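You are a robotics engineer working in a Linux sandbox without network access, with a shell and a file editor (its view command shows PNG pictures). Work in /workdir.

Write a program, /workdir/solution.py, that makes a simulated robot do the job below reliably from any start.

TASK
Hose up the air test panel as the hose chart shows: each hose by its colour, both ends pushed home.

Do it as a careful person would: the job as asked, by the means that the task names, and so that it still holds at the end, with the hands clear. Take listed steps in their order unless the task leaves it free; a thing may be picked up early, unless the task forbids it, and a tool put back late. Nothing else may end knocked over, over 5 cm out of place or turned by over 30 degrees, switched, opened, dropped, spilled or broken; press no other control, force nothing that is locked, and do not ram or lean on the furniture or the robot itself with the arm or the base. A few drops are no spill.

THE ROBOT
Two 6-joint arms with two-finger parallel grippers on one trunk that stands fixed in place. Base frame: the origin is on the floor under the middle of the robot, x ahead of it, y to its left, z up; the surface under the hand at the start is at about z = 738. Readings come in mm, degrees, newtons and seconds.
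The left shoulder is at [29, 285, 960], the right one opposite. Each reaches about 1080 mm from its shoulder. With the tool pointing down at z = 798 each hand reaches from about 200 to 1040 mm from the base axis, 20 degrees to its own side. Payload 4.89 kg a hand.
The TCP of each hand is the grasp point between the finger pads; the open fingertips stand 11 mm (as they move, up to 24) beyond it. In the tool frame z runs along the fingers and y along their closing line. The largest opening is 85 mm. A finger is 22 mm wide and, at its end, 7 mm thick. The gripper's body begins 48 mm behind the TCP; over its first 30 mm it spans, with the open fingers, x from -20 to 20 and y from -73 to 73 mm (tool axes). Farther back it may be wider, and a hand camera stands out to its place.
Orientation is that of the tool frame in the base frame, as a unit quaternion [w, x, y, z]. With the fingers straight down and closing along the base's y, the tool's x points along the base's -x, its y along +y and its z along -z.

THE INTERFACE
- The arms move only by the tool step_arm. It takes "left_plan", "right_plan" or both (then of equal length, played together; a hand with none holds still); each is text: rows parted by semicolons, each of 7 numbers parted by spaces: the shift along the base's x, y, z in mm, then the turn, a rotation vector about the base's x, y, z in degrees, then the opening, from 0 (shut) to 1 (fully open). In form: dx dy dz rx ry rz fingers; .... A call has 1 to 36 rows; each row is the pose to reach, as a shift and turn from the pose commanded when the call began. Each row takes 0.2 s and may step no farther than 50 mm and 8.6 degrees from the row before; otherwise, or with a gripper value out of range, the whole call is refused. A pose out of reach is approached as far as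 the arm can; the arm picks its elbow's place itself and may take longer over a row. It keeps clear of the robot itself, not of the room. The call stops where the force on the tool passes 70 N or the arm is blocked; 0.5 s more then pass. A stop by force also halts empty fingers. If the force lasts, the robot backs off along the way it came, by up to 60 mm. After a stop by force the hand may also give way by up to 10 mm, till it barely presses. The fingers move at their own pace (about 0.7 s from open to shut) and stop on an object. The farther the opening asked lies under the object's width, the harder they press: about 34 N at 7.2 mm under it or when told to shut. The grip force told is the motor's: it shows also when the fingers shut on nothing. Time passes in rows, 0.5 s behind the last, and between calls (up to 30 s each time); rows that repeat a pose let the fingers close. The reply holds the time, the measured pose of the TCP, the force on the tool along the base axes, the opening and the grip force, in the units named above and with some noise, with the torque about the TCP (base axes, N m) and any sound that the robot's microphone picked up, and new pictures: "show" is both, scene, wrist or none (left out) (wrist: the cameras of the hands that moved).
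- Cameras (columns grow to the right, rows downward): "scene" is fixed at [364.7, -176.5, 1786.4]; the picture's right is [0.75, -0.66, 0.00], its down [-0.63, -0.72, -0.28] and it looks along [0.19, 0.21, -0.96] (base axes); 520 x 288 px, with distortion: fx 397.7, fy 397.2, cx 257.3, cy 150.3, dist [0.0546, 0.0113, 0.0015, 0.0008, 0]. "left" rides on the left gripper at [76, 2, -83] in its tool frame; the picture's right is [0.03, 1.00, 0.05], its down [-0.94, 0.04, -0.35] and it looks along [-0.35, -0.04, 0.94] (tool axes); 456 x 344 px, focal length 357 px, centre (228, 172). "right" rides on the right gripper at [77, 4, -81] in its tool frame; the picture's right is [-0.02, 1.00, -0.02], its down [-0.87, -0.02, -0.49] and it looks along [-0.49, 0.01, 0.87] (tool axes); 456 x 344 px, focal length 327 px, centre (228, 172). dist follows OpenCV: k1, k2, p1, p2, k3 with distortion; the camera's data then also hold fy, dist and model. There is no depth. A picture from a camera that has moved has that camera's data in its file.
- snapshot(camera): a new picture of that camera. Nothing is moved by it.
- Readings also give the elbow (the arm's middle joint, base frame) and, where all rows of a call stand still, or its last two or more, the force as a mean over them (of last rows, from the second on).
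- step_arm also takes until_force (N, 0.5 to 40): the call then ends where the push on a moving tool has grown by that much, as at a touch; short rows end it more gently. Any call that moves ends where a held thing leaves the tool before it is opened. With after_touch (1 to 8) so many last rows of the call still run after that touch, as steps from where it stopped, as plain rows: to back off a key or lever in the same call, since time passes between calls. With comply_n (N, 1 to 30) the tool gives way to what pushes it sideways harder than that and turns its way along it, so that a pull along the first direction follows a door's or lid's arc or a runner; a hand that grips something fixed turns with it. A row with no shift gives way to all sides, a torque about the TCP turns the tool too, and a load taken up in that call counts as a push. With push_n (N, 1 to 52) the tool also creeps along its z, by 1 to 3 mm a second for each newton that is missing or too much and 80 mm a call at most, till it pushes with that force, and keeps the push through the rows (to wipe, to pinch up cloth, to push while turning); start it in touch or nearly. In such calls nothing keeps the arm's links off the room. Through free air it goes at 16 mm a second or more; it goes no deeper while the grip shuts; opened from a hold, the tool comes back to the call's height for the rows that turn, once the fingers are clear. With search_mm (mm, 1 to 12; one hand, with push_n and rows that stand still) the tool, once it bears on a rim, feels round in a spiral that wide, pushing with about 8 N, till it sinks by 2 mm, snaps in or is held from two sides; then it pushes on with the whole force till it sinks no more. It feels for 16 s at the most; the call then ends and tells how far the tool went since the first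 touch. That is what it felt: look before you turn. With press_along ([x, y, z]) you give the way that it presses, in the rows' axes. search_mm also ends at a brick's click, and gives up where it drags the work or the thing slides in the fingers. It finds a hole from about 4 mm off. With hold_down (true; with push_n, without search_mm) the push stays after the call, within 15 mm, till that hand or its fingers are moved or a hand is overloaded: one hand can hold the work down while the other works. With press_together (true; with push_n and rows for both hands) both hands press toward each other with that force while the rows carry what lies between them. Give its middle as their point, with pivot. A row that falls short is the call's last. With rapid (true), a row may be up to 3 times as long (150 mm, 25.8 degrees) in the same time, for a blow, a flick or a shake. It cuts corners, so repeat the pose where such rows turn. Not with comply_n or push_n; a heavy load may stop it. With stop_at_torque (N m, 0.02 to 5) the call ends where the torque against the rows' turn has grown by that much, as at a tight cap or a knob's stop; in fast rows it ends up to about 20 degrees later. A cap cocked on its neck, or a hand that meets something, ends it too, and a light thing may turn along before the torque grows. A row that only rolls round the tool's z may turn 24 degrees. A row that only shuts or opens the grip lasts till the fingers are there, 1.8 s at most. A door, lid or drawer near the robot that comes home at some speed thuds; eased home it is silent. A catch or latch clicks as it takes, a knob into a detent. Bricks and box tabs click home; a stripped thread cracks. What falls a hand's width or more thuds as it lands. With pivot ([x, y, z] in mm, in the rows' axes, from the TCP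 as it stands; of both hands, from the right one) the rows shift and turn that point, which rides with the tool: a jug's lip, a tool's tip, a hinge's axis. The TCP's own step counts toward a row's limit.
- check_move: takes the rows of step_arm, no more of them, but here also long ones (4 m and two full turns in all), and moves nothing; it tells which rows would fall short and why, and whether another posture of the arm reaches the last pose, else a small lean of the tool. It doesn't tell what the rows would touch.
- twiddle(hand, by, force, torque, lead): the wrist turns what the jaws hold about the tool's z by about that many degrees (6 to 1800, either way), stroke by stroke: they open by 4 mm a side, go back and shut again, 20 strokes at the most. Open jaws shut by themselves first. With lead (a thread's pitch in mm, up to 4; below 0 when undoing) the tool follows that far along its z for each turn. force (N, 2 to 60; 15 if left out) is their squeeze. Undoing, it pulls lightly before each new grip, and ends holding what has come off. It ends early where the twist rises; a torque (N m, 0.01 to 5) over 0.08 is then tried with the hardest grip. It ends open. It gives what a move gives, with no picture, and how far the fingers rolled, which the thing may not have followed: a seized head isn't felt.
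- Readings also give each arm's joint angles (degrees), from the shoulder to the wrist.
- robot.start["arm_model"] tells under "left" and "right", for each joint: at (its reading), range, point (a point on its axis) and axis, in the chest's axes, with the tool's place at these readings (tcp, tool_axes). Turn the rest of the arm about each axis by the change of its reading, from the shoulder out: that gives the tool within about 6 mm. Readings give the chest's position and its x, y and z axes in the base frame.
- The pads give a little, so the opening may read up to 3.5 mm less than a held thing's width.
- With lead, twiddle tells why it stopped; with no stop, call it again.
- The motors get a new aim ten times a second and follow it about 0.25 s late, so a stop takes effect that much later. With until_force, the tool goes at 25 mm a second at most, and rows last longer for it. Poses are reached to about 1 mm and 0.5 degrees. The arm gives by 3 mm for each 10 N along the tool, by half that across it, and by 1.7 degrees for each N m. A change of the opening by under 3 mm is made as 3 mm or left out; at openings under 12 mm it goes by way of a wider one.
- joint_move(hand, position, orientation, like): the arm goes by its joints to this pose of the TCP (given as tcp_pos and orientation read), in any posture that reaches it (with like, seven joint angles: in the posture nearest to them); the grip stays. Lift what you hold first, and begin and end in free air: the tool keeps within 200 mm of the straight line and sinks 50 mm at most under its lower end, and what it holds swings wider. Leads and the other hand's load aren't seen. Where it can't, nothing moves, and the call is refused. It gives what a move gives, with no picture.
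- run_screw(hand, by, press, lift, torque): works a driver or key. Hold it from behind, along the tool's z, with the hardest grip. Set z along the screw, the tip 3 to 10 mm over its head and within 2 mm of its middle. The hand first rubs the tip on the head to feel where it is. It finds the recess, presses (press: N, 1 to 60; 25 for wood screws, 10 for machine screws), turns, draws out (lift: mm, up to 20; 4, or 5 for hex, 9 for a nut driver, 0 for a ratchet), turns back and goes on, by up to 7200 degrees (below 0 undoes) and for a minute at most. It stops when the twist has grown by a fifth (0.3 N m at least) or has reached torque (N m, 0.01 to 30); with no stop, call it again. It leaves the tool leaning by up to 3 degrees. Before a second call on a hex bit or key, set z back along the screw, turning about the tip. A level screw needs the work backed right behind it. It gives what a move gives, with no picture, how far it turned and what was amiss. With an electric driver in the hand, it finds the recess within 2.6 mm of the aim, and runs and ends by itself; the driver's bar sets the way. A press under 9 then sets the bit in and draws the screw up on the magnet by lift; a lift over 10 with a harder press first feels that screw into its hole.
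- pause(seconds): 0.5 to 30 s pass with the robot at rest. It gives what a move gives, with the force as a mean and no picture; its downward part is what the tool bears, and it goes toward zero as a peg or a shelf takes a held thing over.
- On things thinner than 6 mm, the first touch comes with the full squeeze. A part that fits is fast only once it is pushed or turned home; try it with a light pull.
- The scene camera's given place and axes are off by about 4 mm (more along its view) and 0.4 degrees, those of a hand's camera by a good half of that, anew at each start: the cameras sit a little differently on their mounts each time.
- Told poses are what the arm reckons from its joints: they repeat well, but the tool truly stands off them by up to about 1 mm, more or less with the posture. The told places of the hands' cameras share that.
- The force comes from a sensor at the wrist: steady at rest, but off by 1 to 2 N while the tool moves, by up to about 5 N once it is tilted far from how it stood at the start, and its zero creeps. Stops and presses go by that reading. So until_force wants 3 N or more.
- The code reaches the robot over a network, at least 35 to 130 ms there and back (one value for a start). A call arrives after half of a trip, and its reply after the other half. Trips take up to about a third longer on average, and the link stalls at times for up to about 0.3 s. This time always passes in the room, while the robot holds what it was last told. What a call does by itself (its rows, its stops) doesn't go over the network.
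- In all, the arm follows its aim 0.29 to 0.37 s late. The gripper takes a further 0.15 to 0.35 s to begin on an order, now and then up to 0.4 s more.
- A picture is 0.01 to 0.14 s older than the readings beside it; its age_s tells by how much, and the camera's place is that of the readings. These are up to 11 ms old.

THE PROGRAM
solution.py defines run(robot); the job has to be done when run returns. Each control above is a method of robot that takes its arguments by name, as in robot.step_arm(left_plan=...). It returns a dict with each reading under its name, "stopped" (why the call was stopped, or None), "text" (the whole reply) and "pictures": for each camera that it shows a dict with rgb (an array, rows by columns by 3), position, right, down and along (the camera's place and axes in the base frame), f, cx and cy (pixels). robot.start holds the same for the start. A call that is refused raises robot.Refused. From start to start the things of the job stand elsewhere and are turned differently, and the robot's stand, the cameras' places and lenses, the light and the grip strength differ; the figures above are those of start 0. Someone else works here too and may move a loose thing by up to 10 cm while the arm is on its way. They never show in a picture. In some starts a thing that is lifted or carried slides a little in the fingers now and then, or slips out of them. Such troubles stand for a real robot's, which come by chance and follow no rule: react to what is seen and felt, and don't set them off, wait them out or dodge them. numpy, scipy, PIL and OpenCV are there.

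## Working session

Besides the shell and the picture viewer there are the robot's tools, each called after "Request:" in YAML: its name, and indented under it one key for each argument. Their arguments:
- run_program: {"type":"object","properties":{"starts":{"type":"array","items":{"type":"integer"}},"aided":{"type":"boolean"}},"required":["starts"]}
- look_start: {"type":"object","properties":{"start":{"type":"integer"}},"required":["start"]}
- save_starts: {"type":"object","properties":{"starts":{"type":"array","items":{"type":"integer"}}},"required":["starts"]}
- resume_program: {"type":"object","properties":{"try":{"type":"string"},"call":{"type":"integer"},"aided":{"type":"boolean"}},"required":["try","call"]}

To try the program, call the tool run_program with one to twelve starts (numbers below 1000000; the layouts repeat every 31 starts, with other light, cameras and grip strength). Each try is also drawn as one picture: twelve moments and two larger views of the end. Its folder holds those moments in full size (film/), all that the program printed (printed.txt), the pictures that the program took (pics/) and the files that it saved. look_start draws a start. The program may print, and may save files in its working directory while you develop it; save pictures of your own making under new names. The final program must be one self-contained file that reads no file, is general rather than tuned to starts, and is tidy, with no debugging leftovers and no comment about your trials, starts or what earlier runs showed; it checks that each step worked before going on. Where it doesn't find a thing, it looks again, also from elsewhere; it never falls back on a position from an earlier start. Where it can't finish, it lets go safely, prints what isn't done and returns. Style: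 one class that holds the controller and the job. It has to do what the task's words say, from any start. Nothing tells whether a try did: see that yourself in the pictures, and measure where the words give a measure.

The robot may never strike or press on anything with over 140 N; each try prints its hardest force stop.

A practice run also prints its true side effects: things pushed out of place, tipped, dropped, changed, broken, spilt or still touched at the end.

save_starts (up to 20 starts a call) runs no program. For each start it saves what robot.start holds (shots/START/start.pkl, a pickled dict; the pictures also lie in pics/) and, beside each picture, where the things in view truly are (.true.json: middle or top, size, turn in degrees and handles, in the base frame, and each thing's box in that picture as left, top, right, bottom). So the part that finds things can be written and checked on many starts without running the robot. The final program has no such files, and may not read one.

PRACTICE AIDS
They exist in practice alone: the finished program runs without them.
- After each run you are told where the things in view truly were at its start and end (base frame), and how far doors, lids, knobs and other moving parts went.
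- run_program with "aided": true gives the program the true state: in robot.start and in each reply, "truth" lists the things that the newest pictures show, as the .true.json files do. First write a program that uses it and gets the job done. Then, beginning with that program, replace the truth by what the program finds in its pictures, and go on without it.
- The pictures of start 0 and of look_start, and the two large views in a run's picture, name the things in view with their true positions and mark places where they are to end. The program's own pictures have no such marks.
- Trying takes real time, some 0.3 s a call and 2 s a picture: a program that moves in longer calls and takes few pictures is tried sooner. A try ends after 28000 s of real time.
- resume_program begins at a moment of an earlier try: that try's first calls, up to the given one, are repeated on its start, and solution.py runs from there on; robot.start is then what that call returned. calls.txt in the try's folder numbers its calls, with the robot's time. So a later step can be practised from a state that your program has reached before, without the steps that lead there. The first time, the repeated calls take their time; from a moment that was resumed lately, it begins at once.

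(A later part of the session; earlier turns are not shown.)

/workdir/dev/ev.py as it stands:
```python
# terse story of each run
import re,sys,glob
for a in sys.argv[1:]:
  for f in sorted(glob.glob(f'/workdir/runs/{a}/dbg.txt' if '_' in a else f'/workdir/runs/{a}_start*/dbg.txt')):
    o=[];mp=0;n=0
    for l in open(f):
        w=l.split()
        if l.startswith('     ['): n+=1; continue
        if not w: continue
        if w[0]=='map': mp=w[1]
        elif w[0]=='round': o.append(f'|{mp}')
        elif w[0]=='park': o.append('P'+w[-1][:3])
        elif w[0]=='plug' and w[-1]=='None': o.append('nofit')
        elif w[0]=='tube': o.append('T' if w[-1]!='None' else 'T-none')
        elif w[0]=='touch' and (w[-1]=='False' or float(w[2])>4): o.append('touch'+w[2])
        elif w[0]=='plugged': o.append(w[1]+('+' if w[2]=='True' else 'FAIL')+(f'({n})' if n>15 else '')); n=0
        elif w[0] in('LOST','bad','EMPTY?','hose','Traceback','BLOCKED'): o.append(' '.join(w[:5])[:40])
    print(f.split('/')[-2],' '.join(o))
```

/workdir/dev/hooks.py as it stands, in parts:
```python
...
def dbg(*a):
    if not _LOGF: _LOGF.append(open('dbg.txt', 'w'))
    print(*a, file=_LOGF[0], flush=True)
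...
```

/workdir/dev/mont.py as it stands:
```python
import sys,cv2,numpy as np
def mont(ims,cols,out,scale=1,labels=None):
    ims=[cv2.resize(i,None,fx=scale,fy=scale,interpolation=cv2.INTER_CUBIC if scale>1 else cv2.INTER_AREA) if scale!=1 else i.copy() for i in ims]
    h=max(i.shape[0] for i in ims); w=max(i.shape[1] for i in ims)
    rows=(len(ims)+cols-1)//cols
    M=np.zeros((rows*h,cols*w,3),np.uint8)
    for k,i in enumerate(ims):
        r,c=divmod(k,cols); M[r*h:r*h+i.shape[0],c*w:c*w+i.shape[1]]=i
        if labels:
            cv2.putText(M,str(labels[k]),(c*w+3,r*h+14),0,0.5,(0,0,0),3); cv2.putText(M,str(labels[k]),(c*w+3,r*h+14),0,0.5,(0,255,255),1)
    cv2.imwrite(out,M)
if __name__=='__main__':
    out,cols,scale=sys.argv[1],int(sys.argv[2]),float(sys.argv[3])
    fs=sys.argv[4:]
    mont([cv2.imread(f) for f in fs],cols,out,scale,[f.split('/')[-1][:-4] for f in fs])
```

Request:
run_program:
  starts: [5,6,7,8,9,11,0,1]
  aided: true

```text
start 5: the program ran to its end; ended at 1532 s after 655 calls; force stops 0; side effects: none; picture: runs/019_start5/film.png
truly, at the start (base frame, mm): green air hose middle [676.0, 188.0, 758.0]; green hose plug middle [720.0, 277.0, 752.0], turned 170.0 degrees; green hose plug middle [681.0, 286.0, 753.0], turned 160.0 degrees; blue air hose middle [599.0, 185.0, 755.0]; blue hose plug middle [698.0, 183.0, 753.0], turned -109.0 degrees; blue hose plug middle [687.0, 140.0, 752.0], turned -99.0 degrees; black air hose middle [625.0, 31.0, 748.0]; black hose plug middle [713.0, 82.0, 752.0], turned -77.0 degrees; black hose plug middle [726.0, 23.0, 752.0], turned -77.0 degrees; yellow air hose middle [559.0, -12.0, 748.0]; yellow hose plug middle [594.0, 96.0, 752.0], turned -36.0 degrees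; yellow hose plug middle [673.0, -2.0, 752.0], turned -68.0 degrees; red air hose middle [670.0, -283.0, 748.0]; red hose plug middle [699.0, -185.0, 752.0], turned -33.0 degrees; red hose plug middle [740.0, -213.0, 752.0], turned -27.0 degrees; black regulator bonnet middle [640.0, -397.0, 785.0], turned -49.0 degrees
truly, at the end (base frame, mm): green air hose middle [689.0, -37.0, 785.0]; green hose plug middle [786.0, -116.0, 789.0], turned 95.0 degrees; green hose plug middle [770.0, 58.0, 789.0], turned 96.0 degrees; blue air hose middle [652.0, 304.0, 780.0]; blue hose plug middle [751.0, 253.0, 789.0], turned 95.0 degrees; blue hose plug middle [740.0, 372.0, 789.0], turned 96.0 degrees; black air hose middle [699.0, -137.0, 788.0]; black hose plug middle [779.0, -41.0, 789.0], turned -85.0 degrees; black hose plug middle [796.0, -220.0, 789.0], turned -85.0 degrees; yellow air hose middle [667.0, 220.0, 783.0]; yellow hose plug middle [745.0, 322.0, 789.0], turned -84.0 degrees; yellow hose plug middle [763.0, 133.0, 789.0], turned -85.0 degrees; red air hose middle [679.0, 97.0, 786.0]; red hose plug middle [757.0, 198.0, 789.0], turned -85.0 degrees; red hose plug middle [774.0, 9.0, 789.0], turned -86.0 degrees; black regulator bonnet middle [640.0, -397.0, 785.0], turned -49.0 degrees
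filled [0, 1, 2, 3, 4, 5, 6, 7, 8, 9] calls 656

start 6: the program ran to its end; ended at 1280 s after 568 calls; force stops 0; side effects: none; picture: runs/019_start6/film.png
truly, at the start (base frame, mm): green air hose middle [547.0, 347.0, 755.0]; green hose plug middle [650.0, 357.0, 756.0], turned -103.0 degrees; green hose plug middle [629.0, 283.0, 756.0], turned -110.0 degrees; blue air hose middle [595.0, 267.0, 753.0]; blue hose plug middle [708.0, 254.0, 756.0], turned -117.0 degrees; blue hose plug middle [596.0, 152.0, 756.0], turned 165.0 degrees; black air hose middle [628.0, -12.0, 752.0]; black hose plug middle [649.0, 90.0, 755.0], turned -30.0 degrees; black hose plug middle [727.0, 33.0, 755.0], turned -56.0 degrees; yellow air hose middle [653.0, -66.0, 763.0]; yellow hose plug middle [747.0, -52.0, 756.0], turned -96.0 degrees; yellow hose plug middle [743.0, -73.0, 755.0], turned -76.0 degrees; red air hose middle [547.0, -91.0, 752.0]; red hose plug middle [641.0, -81.0, 755.0], turned -100.0 degrees; red hose plug middle [644.0, -102.0, 755.0], turned -82.0 degrees; black regulator bonnet middle [646.0, -319.0, 786.0], turned -62.0 degrees
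truly, at the end (base frame, mm): green air hose middle [681.0, -23.0, 790.0]; green hose plug middle [766.0, 67.0, 793.0], turned -87.0 degrees; green hose plug middle [773.0, -107.0, 792.0], turned -88.0 degrees; blue air hose middle [664.0, 309.0, 786.0]; blue hose plug middle [753.0, 382.0, 793.0], turned -87.0 degrees; blue hose plug middle [758.0, 262.0, 793.0], turned -88.0 degrees; black air hose middle [672.0, -206.0, 772.0]; black hose plug middle [751.0, -209.0, 756.0], turned -107.0 degrees; black hose plug middle [777.0, -212.0, 793.0], turned -88.0 degrees; yellow air hose middle [673.0, 235.0, 789.0]; yellow hose plug middle [756.0, 332.0, 793.0], turned -87.0 degrees; yellow hose plug middle [763.0, 143.0, 793.0], turned -90.0 degrees; red air hose middle [678.0, 110.0, 789.0]; red hose plug middle [761.0, 207.0, 793.0], turned -87.0 degrees; red hose plug middle [768.0, 18.0, 793.0], turned -89.0 degrees; black regulator bonnet middle [646.0, -319.0, 786.0], turned -62.0 degrees
EXC
filled [0, 1, 2, 3, 4, 5, 6, 8, 9] calls 569

start 7: the program ran to its end; ended at 1265 s after 562 calls; force stops 0; side effects: none; picture: runs/019_start7/film.png
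truly, at the start (base frame, mm): green air hose middle [560.0, 215.0, 749.0]; green hose plug middle [610.0, 304.0, 752.0], turned -51.0 degrees; green hose plug middle [653.0, 252.0, 752.0], turned -44.0 degrees; blue air hose middle [496.0, 94.0, 749.0]; blue hose plug middle [591.0, 125.0, 752.0], turned -89.0 degrees; blue hose plug middle [591.0, 65.0, 752.0], turned -89.0 degrees; black air hose middle [613.0, -10.0, 749.0]; black hose plug middle [693.0, 50.0, 752.0], turned -71.0 degrees; black hose plug middle [713.0, -7.0, 752.0], turned -71.0 degrees; yellow air hose middle [611.0, -191.0, 749.0]; yellow hose plug middle [631.0, -90.0, 752.0], turned -28.0 degrees; yellow hose plug middle [701.0, -137.0, 752.0], turned -42.0 degrees; red air hose middle [585.0, -249.0, 752.0]; red hose plug middle [686.0, -197.0, 753.0], turned -82.0 degrees; red hose plug middle [667.0, -329.0, 752.0], turned -116.0 degrees; black regulator bonnet middle [724.0, -460.0, 785.0], turned -83.0 degrees
truly, at the end (base frame, mm): green air hose middle [668.0, -90.0, 786.0]; green hose plug middle [744.0, 7.0, 790.0], turned -84.0 degrees; green hose plug middle [765.0, -167.0, 790.0], turned -84.0 degrees; blue air hose middle [622.0, 248.0, 776.0]; blue hose plug middle [706.0, 319.0, 790.0], turned -83.0 degrees; blue hose plug middle [721.0, 201.0, 790.0], turned -84.0 degrees; black air hose middle [674.0, -263.0, 768.0]; black hose plug middle [746.0, -284.0, 753.0], turned -120.0 degrees; black hose plug middle [778.0, -271.0, 790.0], turned -83.0 degrees; yellow air hose middle [640.0, 165.0, 781.0]; yellow hose plug middle [712.0, 269.0, 790.0], turned -82.0 degrees; yellow hose plug middle [735.0, 82.0, 790.0], turned -84.0 degrees; red air hose middle [655.0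, 41.0, 782.0]; red hose plug middle [727.0, 145.0, 790.0], turned -82.0 degrees; red hose plug middle [750.0, -43.0, 790.0], turned -84.0 degrees; hose chart middle [953.0, 4.0, 872.0], turned -85.0 degrees
EXC
filled [0, 1, 2, 3, 4, 5, 6, 8, 9] calls 563

start 8: the program ran to its end; ended at 1481 s after 646 calls; force stops 0; side effects: none; picture: runs/019_start8/film.png
truly, at the start (base frame, mm): green air hose middle [581.0, 379.0, 752.0]; green hose plug middle [663.0, 317.0, 755.0], turned -151.0 degrees; green hose plug middle [613.0, 289.0, 755.0], turned -128.0 degrees; blue air hose middle [569.0, 127.0, 752.0]; blue hose plug middle [650.0, 190.0, 755.0], turned -71.0 degrees; blue hose plug middle [670.0, 128.0, 755.0], turned -71.0 degrees; black air hose middle [535.0, -16.0, 752.0]; black hose plug middle [600.0, 48.0, 755.0], turned -50.0 degrees; black hose plug middle [636.0, 10.0, 755.0], turned -46.0 degrees; yellow air hose middle [547.0, -69.0, 756.0]; yellow hose plug middle [657.0, -82.0, 756.0], turned -101.0 degrees; yellow hose plug middle [589.0, -165.0, 755.0], turned -137.0 degrees; red air hose middle [586.0, -279.0, 752.0]; red hose plug middle [647.0, -196.0, 755.0], turned -56.0 degrees; red hose plug middle [684.0, -252.0, 755.0], turned -55.0 degrees; black regulator bonnet middle [605.0, -403.0, 785.0], turned -56.0 degrees
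truly, at the end (base frame, mm): green air hose middle [623.0, -97.0, 786.0]; green hose plug middle [710.0, -9.0, 793.0], turned -88.0 degrees; green hose plug middle [712.0, -184.0, 793.0], turned -90.0 degrees; blue air hose middle [613.0, 244.0, 780.0]; blue hose plug middle [705.0, 306.0, 793.0], turned -89.0 degrees; blue hose plug middle [707.0, 186.0, 793.0], turned -90.0 degrees; black air hose middle [626.0, -191.0, 789.0]; black hose plug middle [711.0, -109.0, 793.0], turned -89.0 degrees; black hose plug middle [714.0, -289.0, 793.0], turned -90.0 degrees; yellow air hose middle [622.0, 164.0, 785.0]; yellow hose plug middle [706.0, 256.0, 793.0], turned -89.0 degrees; yellow hose plug middle [709.0, 67.0, 793.0], turned -91.0 degrees; red air hose middle [623.0, 35.0, 786.0]; red hose plug middle [708.0, 131.0, 793.0], turned -88.0 degrees; red hose plug middle [711.0, -59.0, 793.0], turned -90.0 degrees; red adjusting cap middle [515.0, -559.0, 758.0], turned -129.0 degrees
filled [0, 1, 2, 3, 4, 5, 6, 7, 8, 9] calls 647

start 9: the program ran to its end; ended at 1426 s after 615 calls; force stops 0; side effects: none; picture: runs/019_start9/film.png
truly, at the start (base frame, mm): green air hose middle [626.0, 262.0, 738.0]; green hose plug middle [735.0, 242.0, 741.0], turned -91.0 degrees; green hose plug middle [649.0, 163.0, 741.0], turned -147.0 degrees; blue air hose middle [693.0, 50.0, 738.0]; blue hose plug middle [717.0, 146.0, 741.0], turned -31.0 degrees; blue hose plug middle [750.0, 128.0, 741.0], turned -14.0 degrees; black air hose middle [725.0, 30.0, 748.0]; black hose plug middle [800.0, 111.0, 742.0], turned -55.0 degrees; black hose plug middle [828.0, -5.0, 742.0], turned -91.0 degrees; yellow air hose middle [694.0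, -210.0, 741.0]; yellow hose plug middle [718.0, -117.0, 741.0], turned -33.0 degrees; yellow hose plug middle [753.0, -130.0, 741.0], turned -21.0 degrees; red air hose middle [705.0, -234.0, 751.0]; red hose plug middle [788.0, -226.0, 742.0], turned 115.0 degrees; red hose plug middle [801.0, -249.0, 742.0], turned 66.0 degrees; black regulator bonnet middle [724.0, -429.0, 771.0], turned -50.0 degrees
truly, at the end (base frame, mm): green air hose middle [744.0, -171.0, 758.0]; green hose plug middle [799.0, -70.0, 742.0], turned -27.0 degrees; green hose plug middle [850.0, -195.0, 778.0], turned -86.0 degrees; blue air hose middle [729.0, 230.0, 766.0]; blue hose plug middle [819.0, 294.0, 779.0], turned -86.0 degrees; blue hose plug middle [826.0, 175.0, 778.0], turned -87.0 degrees; black air hose middle [475.0, -280.0, 744.0]; black hose plug middle [539.0, -197.0, 744.0], turned -52.0 degrees; black hose plug middle [582.0, -293.0, 742.0], turned -80.0 degrees; yellow air hose middle [743.0, 146.0, 772.0]; yellow hose plug middle [822.0, 244.0, 779.0], turned -86.0 degrees; yellow hose plug middle [834.0, 55.0, 779.0], turned -87.0 degrees; red air hose middle [751.0, 17.0, 778.0]; red hose plug middle [842.0, -70.0, 778.0], turned 93.0 degrees; red hose plug middle [830.0, 120.0, 779.0], turned 94.0 degrees; hose chart middle [1042.0, -77.0, 875.0], turned -86.0 degrees
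EXC
filled [0, 1, 2, 3, 4, 6, 8] calls 616

start 11: the program ran to its end; ended at 1420 s after 625 calls; force stops 0; side effects: none; picture: runs/019_start11/film.png
truly, at the start (base frame, mm): green air hose middle [882.0, 313.0, 739.0]; green hose plug middle [878.0, 215.0, 741.0], turned 162.0 degrees; green hose plug middle [842.0, 227.0, 741.0], turned 173.0 degrees; blue air hose middle [762.0, 159.0, 739.0]; blue hose plug middle [859.0, 135.0, 741.0], turned -122.0 degrees; blue hose plug middle [828.0, 84.0, 741.0], turned -121.0 degrees; black air hose middle [666.0, 12.0, 739.0]; black hose plug middle [760.0, 52.0, 741.0], turned -84.0 degrees; black hose plug middle [763.0, -20.0, 741.0], turned -91.0 degrees; yellow air hose middle [697.0, -33.0, 741.0]; yellow hose plug middle [797.0, -13.0, 741.0], turned -110.0 degrees; yellow hose plug middle [782.0, -89.0, 741.0], turned -95.0 degrees; red air hose middle [656.0, -238.0, 739.0]; red hose plug middle [739.0, -289.0, 741.0], turned -140.0 degrees; red hose plug middle [701.0, -328.0, 741.0], turned -137.0 degrees; black regulator bonnet middle [613.0, -379.0, 773.0], turned -108.0 degrees
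truly, at the end (base frame, mm): green air hose middle [757.0, -107.0, 772.0]; green hose plug middle [861.0, -41.0, 779.0], turned -102.0 degrees; green hose plug middle [824.0, -211.0, 779.0], turned -104.0 degrees; blue air hose middle [825.0, 228.0, 768.0]; blue hose plug middle [928.0, 267.0, 779.0], turned -102.0 degrees; blue hose plug middle [903.0, 150.0, 780.0], turned -103.0 degrees; black air hose middle [737.0, -206.0, 775.0]; black hose plug middle [840.0, -138.0, 779.0], turned -102.0 degrees; black hose plug middle [801.0, -314.0, 780.0], turned -103.0 degrees; yellow air hose middle [815.0, 144.0, 772.0]; yellow hose plug middle [917.0, 218.0, 780.0], turned -102.0 degrees; yellow hose plug middle [877.0, 33.0, 780.0], turned -103.0 degrees; red air hose middle [788.0, 22.0, 772.0]; red hose plug middle [891.0, 96.0, 780.0], turned -101.0 degrees; red hose plug middle [850.0, -89.0, 780.0], turned -103.0 degrees; red adjusting cap middle [550.0, -528.0, 745.0], turned -68.0 degrees
filled [0, 1, 2, 3, 4, 5, 6, 7, 8, 9] calls 626

start 0: the program ran to its end; ended at 1119 s after 529 calls; force stops 0; side effects: none; picture: runs/019_start0/film.png
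truly, at the start (base frame, mm): green air hose middle [573.0, 293.0, 743.0]; green hose plug middle [678.0, 315.0, 746.0], turned -111.0 degrees; green hose plug middle [647.0, 208.0, 746.0], turned -115.0 degrees; blue air hose middle [566.0, 141.0, 743.0]; blue hose plug middle [662.0, 175.0, 746.0], turned -88.0 degrees; blue hose plug middle [664.0, 115.0, 746.0], turned -88.0 degrees; black air hose middle [515.0, -68.0, 746.0]; black hose plug middle [590.0, 5.0, 746.0], turned -63.0 degrees; black hose plug middle [616.0, -61.0, 747.0], turned -68.0 degrees; yellow air hose middle [557.0, -82.0, 746.0]; yellow hose plug middle [627.0, -141.0, 747.0], turned -146.0 degrees; yellow hose plug middle [604.0, -173.0, 746.0], turned -146.0 degrees; red air hose middle [436.0, -177.0, 743.0]; red hose plug middle [534.0, -153.0, 746.0], turned -94.0 degrees; red hose plug middle [531.0, -213.0, 746.0], turned -93.0 degrees; black regulator bonnet middle [513.0, -420.0, 778.0], turned -145.0 degrees
truly, at the end (base frame, mm): green air hose middle [618.0, -123.0, 778.0]; green hose plug middle [712.0, -41.0, 783.0], turned -94.0 degrees; green hose plug middle [700.0, -215.0, 783.0], turned -95.0 degrees; blue air hose middle [637.0, 220.0, 769.0]; blue hose plug middle [734.0, 273.0, 783.0], turned -94.0 degrees; blue hose plug middle [726.0, 154.0, 783.0], turned -95.0 degrees; black air hose middle [611.0, -222.0, 780.0]; black hose plug middle [705.0, -141.0, 783.0], turned -94.0 degrees; black hose plug middle [692.0, -320.0, 783.0], turned -95.0 degrees; yellow air hose middle [639.0, 136.0, 775.0]; yellow hose plug middle [731.0, 223.0, 783.0], turned -94.0 degrees; yellow hose plug middle [717.0, 34.0, 783.0], turned -95.0 degrees; red air hose middle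 [629.0, 10.0, 778.0]; red hose plug middle [722.0, 98.0, 783.0], turned -93.0 degrees; red hose plug middle [708.0, -91.0, 783.0], turned -95.0 degrees; black regulator bonnet middle [513.0, -420.0, 778.0], turned -145.0 degrees
filled [0, 1, 2, 3, 4, 5, 6, 7, 8, 9] calls 530

start 1: the program ran to its end; ended at 1564 s after 707 calls; force stops 0; side effects: none; picture: runs/019_start1/film.png
truly, at the start (base frame, mm): green air hose middle [664.0, 209.0, 740.0]; green hose plug middle [682.0, 308.0, 740.0], turned -27.0 degrees; green hose plug middle [729.0, 287.0, 740.0], turned -23.0 degrees; blue air hose middle [689.0, 147.0, 736.0]; blue hose plug middle [786.0, 124.0, 740.0], turned -123.0 degrees; blue hose plug middle [759.0, 66.0, 740.0], turned -124.0 degrees; black air hose middle [661.0, -11.0, 736.0]; black hose plug middle [757.0, 24.0, 740.0], turned -87.0 degrees; black hose plug middle [760.0, -36.0, 740.0], turned -87.0 degrees; yellow air hose middle [569.0, -40.0, 739.0]; yellow hose plug middle [670.0, -20.0, 741.0], turned -95.0 degrees; yellow hose plug middle [663.0, -83.0, 740.0], turned -98.0 degrees; red air hose middle [639.0, -316.0, 736.0]; red hose plug middle [670.0, -225.0, 740.0], turned -36.0 degrees; red hose plug middle [698.0, -234.0, 740.0], turned -21.0 degrees
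truly, at the end (base frame, mm): green air hose middle [732.0, -112.0, 771.0]; green hose plug middle [814.0, -18.0, 777.0], turned -84.0 degrees; blue air hose middle [697.0, 228.0, 765.0]; blue hose plug middle [787.0, 296.0, 777.0], turned -85.0 degrees; blue hose plug middle [797.0, 177.0, 777.0], turned -86.0 degrees; black air hose middle [742.0, -212.0, 774.0]; yellow air hose middle [712.0, 148.0, 771.0]; yellow hose plug middle [791.0, 246.0, 777.0], turned -84.0 degrees; yellow hose plug middle [808.0, 58.0, 777.0], turned -86.0 degrees; red air hose middle [723.0, 21.0, 773.0]; red hose plug middle [802.0, 122.0, 777.0], turned -85.0 degrees; red adjusting cap middle [626.0, -538.0, 742.0], turned -85.0 degrees; black regulator bonnet middle [661.0, -483.0, 769.0], turned -117.0 degrees
filled [0, 1, 2, 3, 4, 5, 6, 7, 8, 9] calls 708
```

```bash
cd /workdir && python3 dev/ev.py 019; cat dev/landing.py
```

```text
019_start0 |0 Pgre |1 2+ |2 0+ |3 Pbla |4 4+ |5 1+ |6 6+ |7 Pred T |9 Pred T |11 Pred T |13 3+ |14 8+ |15 5+ |16 9+ |17 Pbla T |19 Pbla T |21 Pbla T |23 Pbla T |25 7+
019_start1 |0 Pgre |1 2+ |2 0+ |3 Pyel |4 Pbla |5 4+ |6 Pyel T |8 Pyel T |10 Pyel T |12 Pyel T |14 Pyel T |16 1+ |17 touch4.4 |18 6+(32) |19 Pbla |20 3+ |21 Pgre |22 Pgre T |24 8+ |25 5+ |26 9+ |27 touch21.6 |28 touch24.2 |29 Pbla T |31 Pbla T |33 Pbla T |35 Pbla T |37 Pbla T |39 7+
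019_start11 |0 Pgre |1 2+ |2 0+ |3 Pyel touch8.4 |4 Pyel |5 Pbla |6 4+ |7 Pyel T |9 Pyel T |11 Pyel T |13 1+ |14 6+ |15 Pred T |17 Pred T |19 Pred T |21 3+ |22 8+ |23 5+ |24 9+ |25 Pbla T |27 Pbla T |29 Pbla T |31 touch28.4 |32 touch33.8 |33 Pbla T |35 7+
019_start5 |0 Pgre |1 Pblu T |3 2+ |4 0+ |5 Pyel |6 Pyel |7 4+ |8 Pyel T |10 Pyel T |12 Pyel T |14 1+ |15 Pbla LOST 0.0 |16 Pbla |17 Pred |18 6+ |19 Pred T |21 Pred T |23 Pred T |25 Pred T |27 3+ |28 8+ |29 5+ |30 9+ |31 Pbla T |33 Pbla T |35 Pbla T |37 7+
019_start6 |0 Pgre |1 2+ |2 0+ |3 Pyel T |5 4+ |6 Pyel T |8 1+(26) |9 Pbla |10 Pred T |12 6+ |13 3+ |14 8+ |15 5+ |16 9+ |17 Pbla T |19 Pbla T |21 touch19.8 |22 touch20.3 |23 Pbla T |25 touch20.3 |26 touch21.6 |27 Pbla T |29 Pbla T |31 Traceback (most recent call last):
019_start7 |0 Pgre |1 2+ |2 0+ |3 Pred |4 Pbla |5 4+ |6 Pyel T |8 1+ |9 6+ |10 Pred T |12 3+ |13 8+ |14 5+ |15 9+ |16 Pbla T |18 Pbla T |20 Pbla T |22 Pbla T |24 Pbla T |26 Pbla T |28 Pbla T |30 Pbla T |32 Pbla T |34 Traceback (most recent call last):
019_start8 |0 Pgre |1 2+ |2 0+ |3 Pyel |4 Pbla |5 4+ |6 Pyel T |8 Pyel T |10 Pyel T |12 Pyel T |14 Pyel T |16 Pyel T |18 Pyel T |20 Pyel T |22 1+ |23 6+ |24 Pred T |26 Pred T |28 3+ |29 8+ |30 5+ |31 LOST 0.0 9FAIL LOST 0.0 |32 9+ |33 Pbla T |35 Pbla T BLOCKED [0.2, 0.9, 0.4] |37 Pbla T |39 7+
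019_start9 |0 Pgre |1 Pbla |2 2+ |3 0FAIL(43) |4 0+ |5 Pred T |7 4+ |8 touch38.1 |9 Pyel T |11 Pyel T |13 Pyel T |15 Pyel T |17 Pyel T |19 1+ |20 6+ |21 3+ |22 8+ |23 touch20.1 |24 touch19.5 |25 Pgre T |27 touch39.1 |28 touch39.4 |29 Pgre T |31 touch41.1 |32 touch40.2 |33 Pgre T |35 Traceback (most recent call last):
import re,sys,glob,numpy as np
sys.path.insert(0,'/workdir/dev')
from mont import *
S=[0,50,120,175,240,315,365,415,490,595]; L={2:0,4:1,6:3,8:5,9:7}
ims=[];lab=[]
for run in sys.argv[1:]:
  for f in sorted(glob.glob(f'/workdir/runs/{run}_start*/dbg.txt')):
    t=open(f).read(); out=[]
    for p in L:
        m=re.search(r'map (\d+)\nround \w+ %d call[^\n]*\n([^\n]*)'%p,t)
        if m:
            v=re.search(r'\[ *(-?\d+),? +(-?\d+)\]\)?,? (?:np.int64\()?(-?\d+)',m.group(2))
            out.append((int(v.group(1))-S[L[p]],int(v.group(2)),int(v.group(3))) if v else None)
            im=cv2.imread(f.replace('dbg.txt','map%03d.jpg'%int(m.group(1)))); off=(im.shape[1]//2-720)//2; x=S[L[p]]+off; ims.append(im[:240,x:x+300]); lab.append(f.split('/')[-2][9:]+':'+str(p))
    print(f.split('/')[-2],out)
mont(ims,6,'/workdir/dev/a.png',0.8,lab)
```

```bash
cd /workdir && cat > dev/crop.py <<'E'
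# crop.py run cols  start:x0:n,n,n ...
import sys,os; sys.path.insert(0,'/workdir/dev')
from mont import *
ims=[];lab=[]; W=int(os.environ.get('W',210)); H=int(os.environ.get('H',220))
for a in sys.argv[3:]:
    st,x,ns=a.split(':'); x=int(x)
    for n in ns.split(','): ims.append(cv2.imread(f'/workdir/runs/{sys.argv[1]}_start{st}/map{int(n):03d}.jpg')[:H,x:x+W]); lab.append(f'{st}:{n}')
mont(ims,int(sys.argv[2]),'/workdir/dev/a.png',float(os.environ.get('Z',0.9)),lab)
E
python3 dev/crop.py 019 7 0:510:17,19,21,23,25 0:280:7,13 1:150:6,8,10,12,14,16 1:510:27 6:510:17,19,21,25,29,31 6:150:6 7:510:16,18,20,22,24,26,28 8:150:6,8,10,22 9:400:23,27,31
```

```text
(no output)
```

View /workdir/dev/a.png

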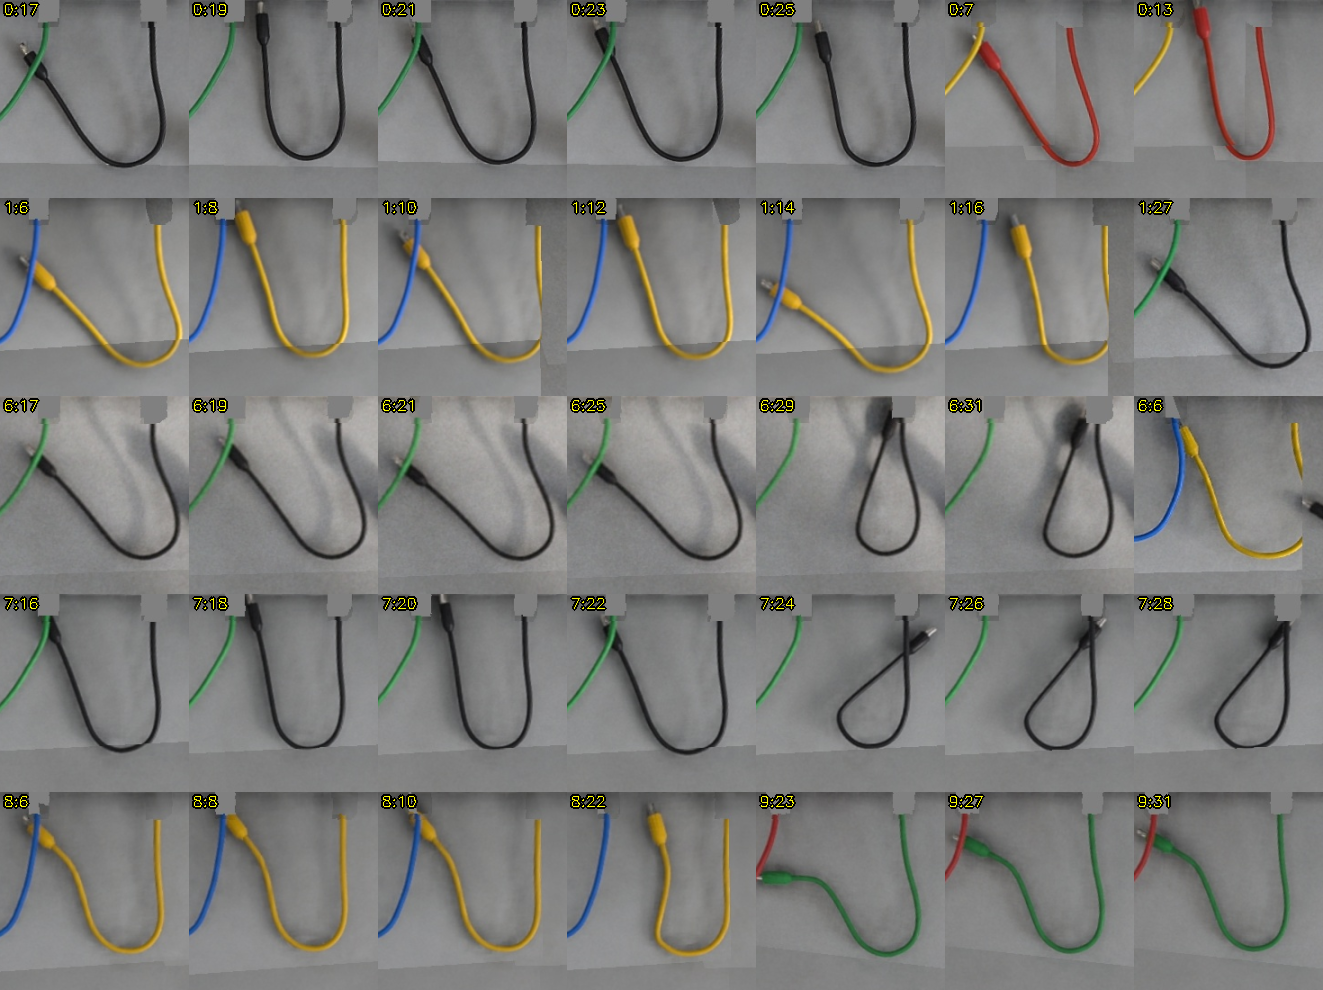

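```bash
cd /workdir
python3 - <<'E'
import re,glob,collections
R=collections.defaultdict(list); T=[]
for f in glob.glob('/workdir/runs/019_*/dbg.txt'):
    t=open(f).read()
    for r in t.split('round ')[1:]:
        m=re.search(r'  plug \w+ \w+ (\d+)',r); p=re.findall(r'(?:pressed \S+ \S+|again \S+) (\w+)',r)
        if m and p: R[int(m.group(1))].append(''.join(x[0] for x in p))
    T+=[float(x) for x in re.findall(r'touch \w+ (\S+)',t)]
for k in sorted(R): print(k,collections.Counter(R[k]))
import numpy as np; T=np.array(T); print(np.percentile(T[T<6],[0,5,50,95,100]))
E
grep -n "round" runs/019_start8/dbg.txt | sed -n 7p; grep -n "round" runs/019_start9/dbg.txt | sed -n 8p; grep -A48 "round blue 0" runs/019_start9/dbg.txt | head -56 | cut -c1-150 | awk 'NR<9 || NR%3==0 || /pressed|again/'
```

```text
15 Counter({'h': 60, 'oooss': 1, 'sh': 1, 'oooh': 1})
20 Counter({'h': 3})
25 Counter({'h': 2})
30 Counter({'h': 3})
35 Counter({'h': 1})
40 Counter({'h': 4})
[-0.8  -0.6  -0.15  0.4   4.4 ]
93:round yellow 1 call 185 t 424.2
152:round yellow 1 call 277 t 604.0
round blue 0 call 103 t 253.8
  plug blue left 15 [16 12] 18 1 [-2.4  -2.17 -0.62 16.77 -0.78  0.98]
   truth [([21, 23, 8], 16, 0), ([120, 10, 45], 0, 2)] tcp [ 18.   7. 128.]
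  touch left -0.2 True
  width 14.8 z vision-rest -0.5 39.7
   inhand err [-0.57 -0.43 -0.82] tilt 0.9 front [-13.32   0.    24.  ]
   inhand err [-0.5  -0.15  2.21] tilt -0.9 front [-13.32   0.    24.  ]
     [-16.23   0.     0.  ] [-16.12  -0.11  -0.43] [-0.05 -0.34 -0.11] [ 0.07 -0.03  0.04] False 14.8 [0. 0.]
     [-13.73   0.     0.  ] [-13.39   0.21  -0.63] [ 0.05 -0.23 -0.49] [0.06 0.01 0.01] False 14.8 [0. 0.]
     [-6.23  0.    0.  ] [-12.92  -0.33  -1.52] [-21.47   0.38   2.83] [0.01 0.06 0.  ] False 14.8 [0. 0.]
  pressed 0 0 outside
     [-13.73   0.     0.  ] [-13.3   -0.34  -0.01] [-0.1   0.01  0.05] [-0.   -0.01  0.01] False 14.8 [0. 0.]
     [-6.23  0.    0.  ] [-12.53   0.17  -1.02] [-20.71   2.47   2.61] [-0.05 -0.03 -0.02] False 14.8 [0. 0.]
  pressed 6 0 outside
     [-13.73   0.     0.  ] [-13.75   0.29  -0.37] [-0.12 -0.16  0.11] [ 0.02 -0.01  0.  ] False 14.8 [0. 0.]
     [-6.23  0.48  0.55] [-12.27   0.44  -0.11] [-16.76   0.61   1.76] [-0.02  0.07 -0.04] False 14.8 [0. 0.]
  pressed 12 0 outside
     [-13.73   0.     0.  ] [-13.81   0.17  -0.68] [-0.52 -0.38  0.14] [ 0.04 -0.01  0.03] False 14.8 [0. 0.]
     [-6.23 -0.11 -0.77] [-8.4  -0.03 -1.89] [-8.62 -0.5  -0.88] [-0.02  0.02 -0.02] False 14.8 [0. 0.]
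     [1.27 0.15 0.41] [-7.77  0.3  -2.42] [-28.32   1.61   1.27] [ 0.02  0.09 -0.01] False 14.8 [0. 0.]
     [8.77 0.59 2.04] [-3.52  0.48 -0.11] [-36.64   1.45   4.4 ] [-0.    0.26 -0.07] False 14.4 [0.41 0.  ]
     [16.27  0.96  5.04] [3.12 0.26 2.82] [-40.01   0.27   4.37] [ 0.02  0.09 -0.09] False 13.3 [1.66 0.  ]
     [21.77  1.36  7.96] [3.28 0.3  3.08] [-55.51   0.09   1.56] [ 0.06 -0.02  0.06] False 13.3 [ 1.66 -0.22]
  pressed -5 0 stuck
     [-3.5  0.   0. ] [-8.73 -0.1  -3.56] [-8.8   0.51  1.16] [-0.02  0.02 -0.01] False 10.6 [0. 0.]
     [4.   0.53 1.96] [-8.54 -0.22 -4.03] [-29.67   0.89   2.96] [-0.01  0.11 -0.01] False 10.6 [0. 0.]
round blue 0 call 189 t 412.7
  touch left -0.1 True
```

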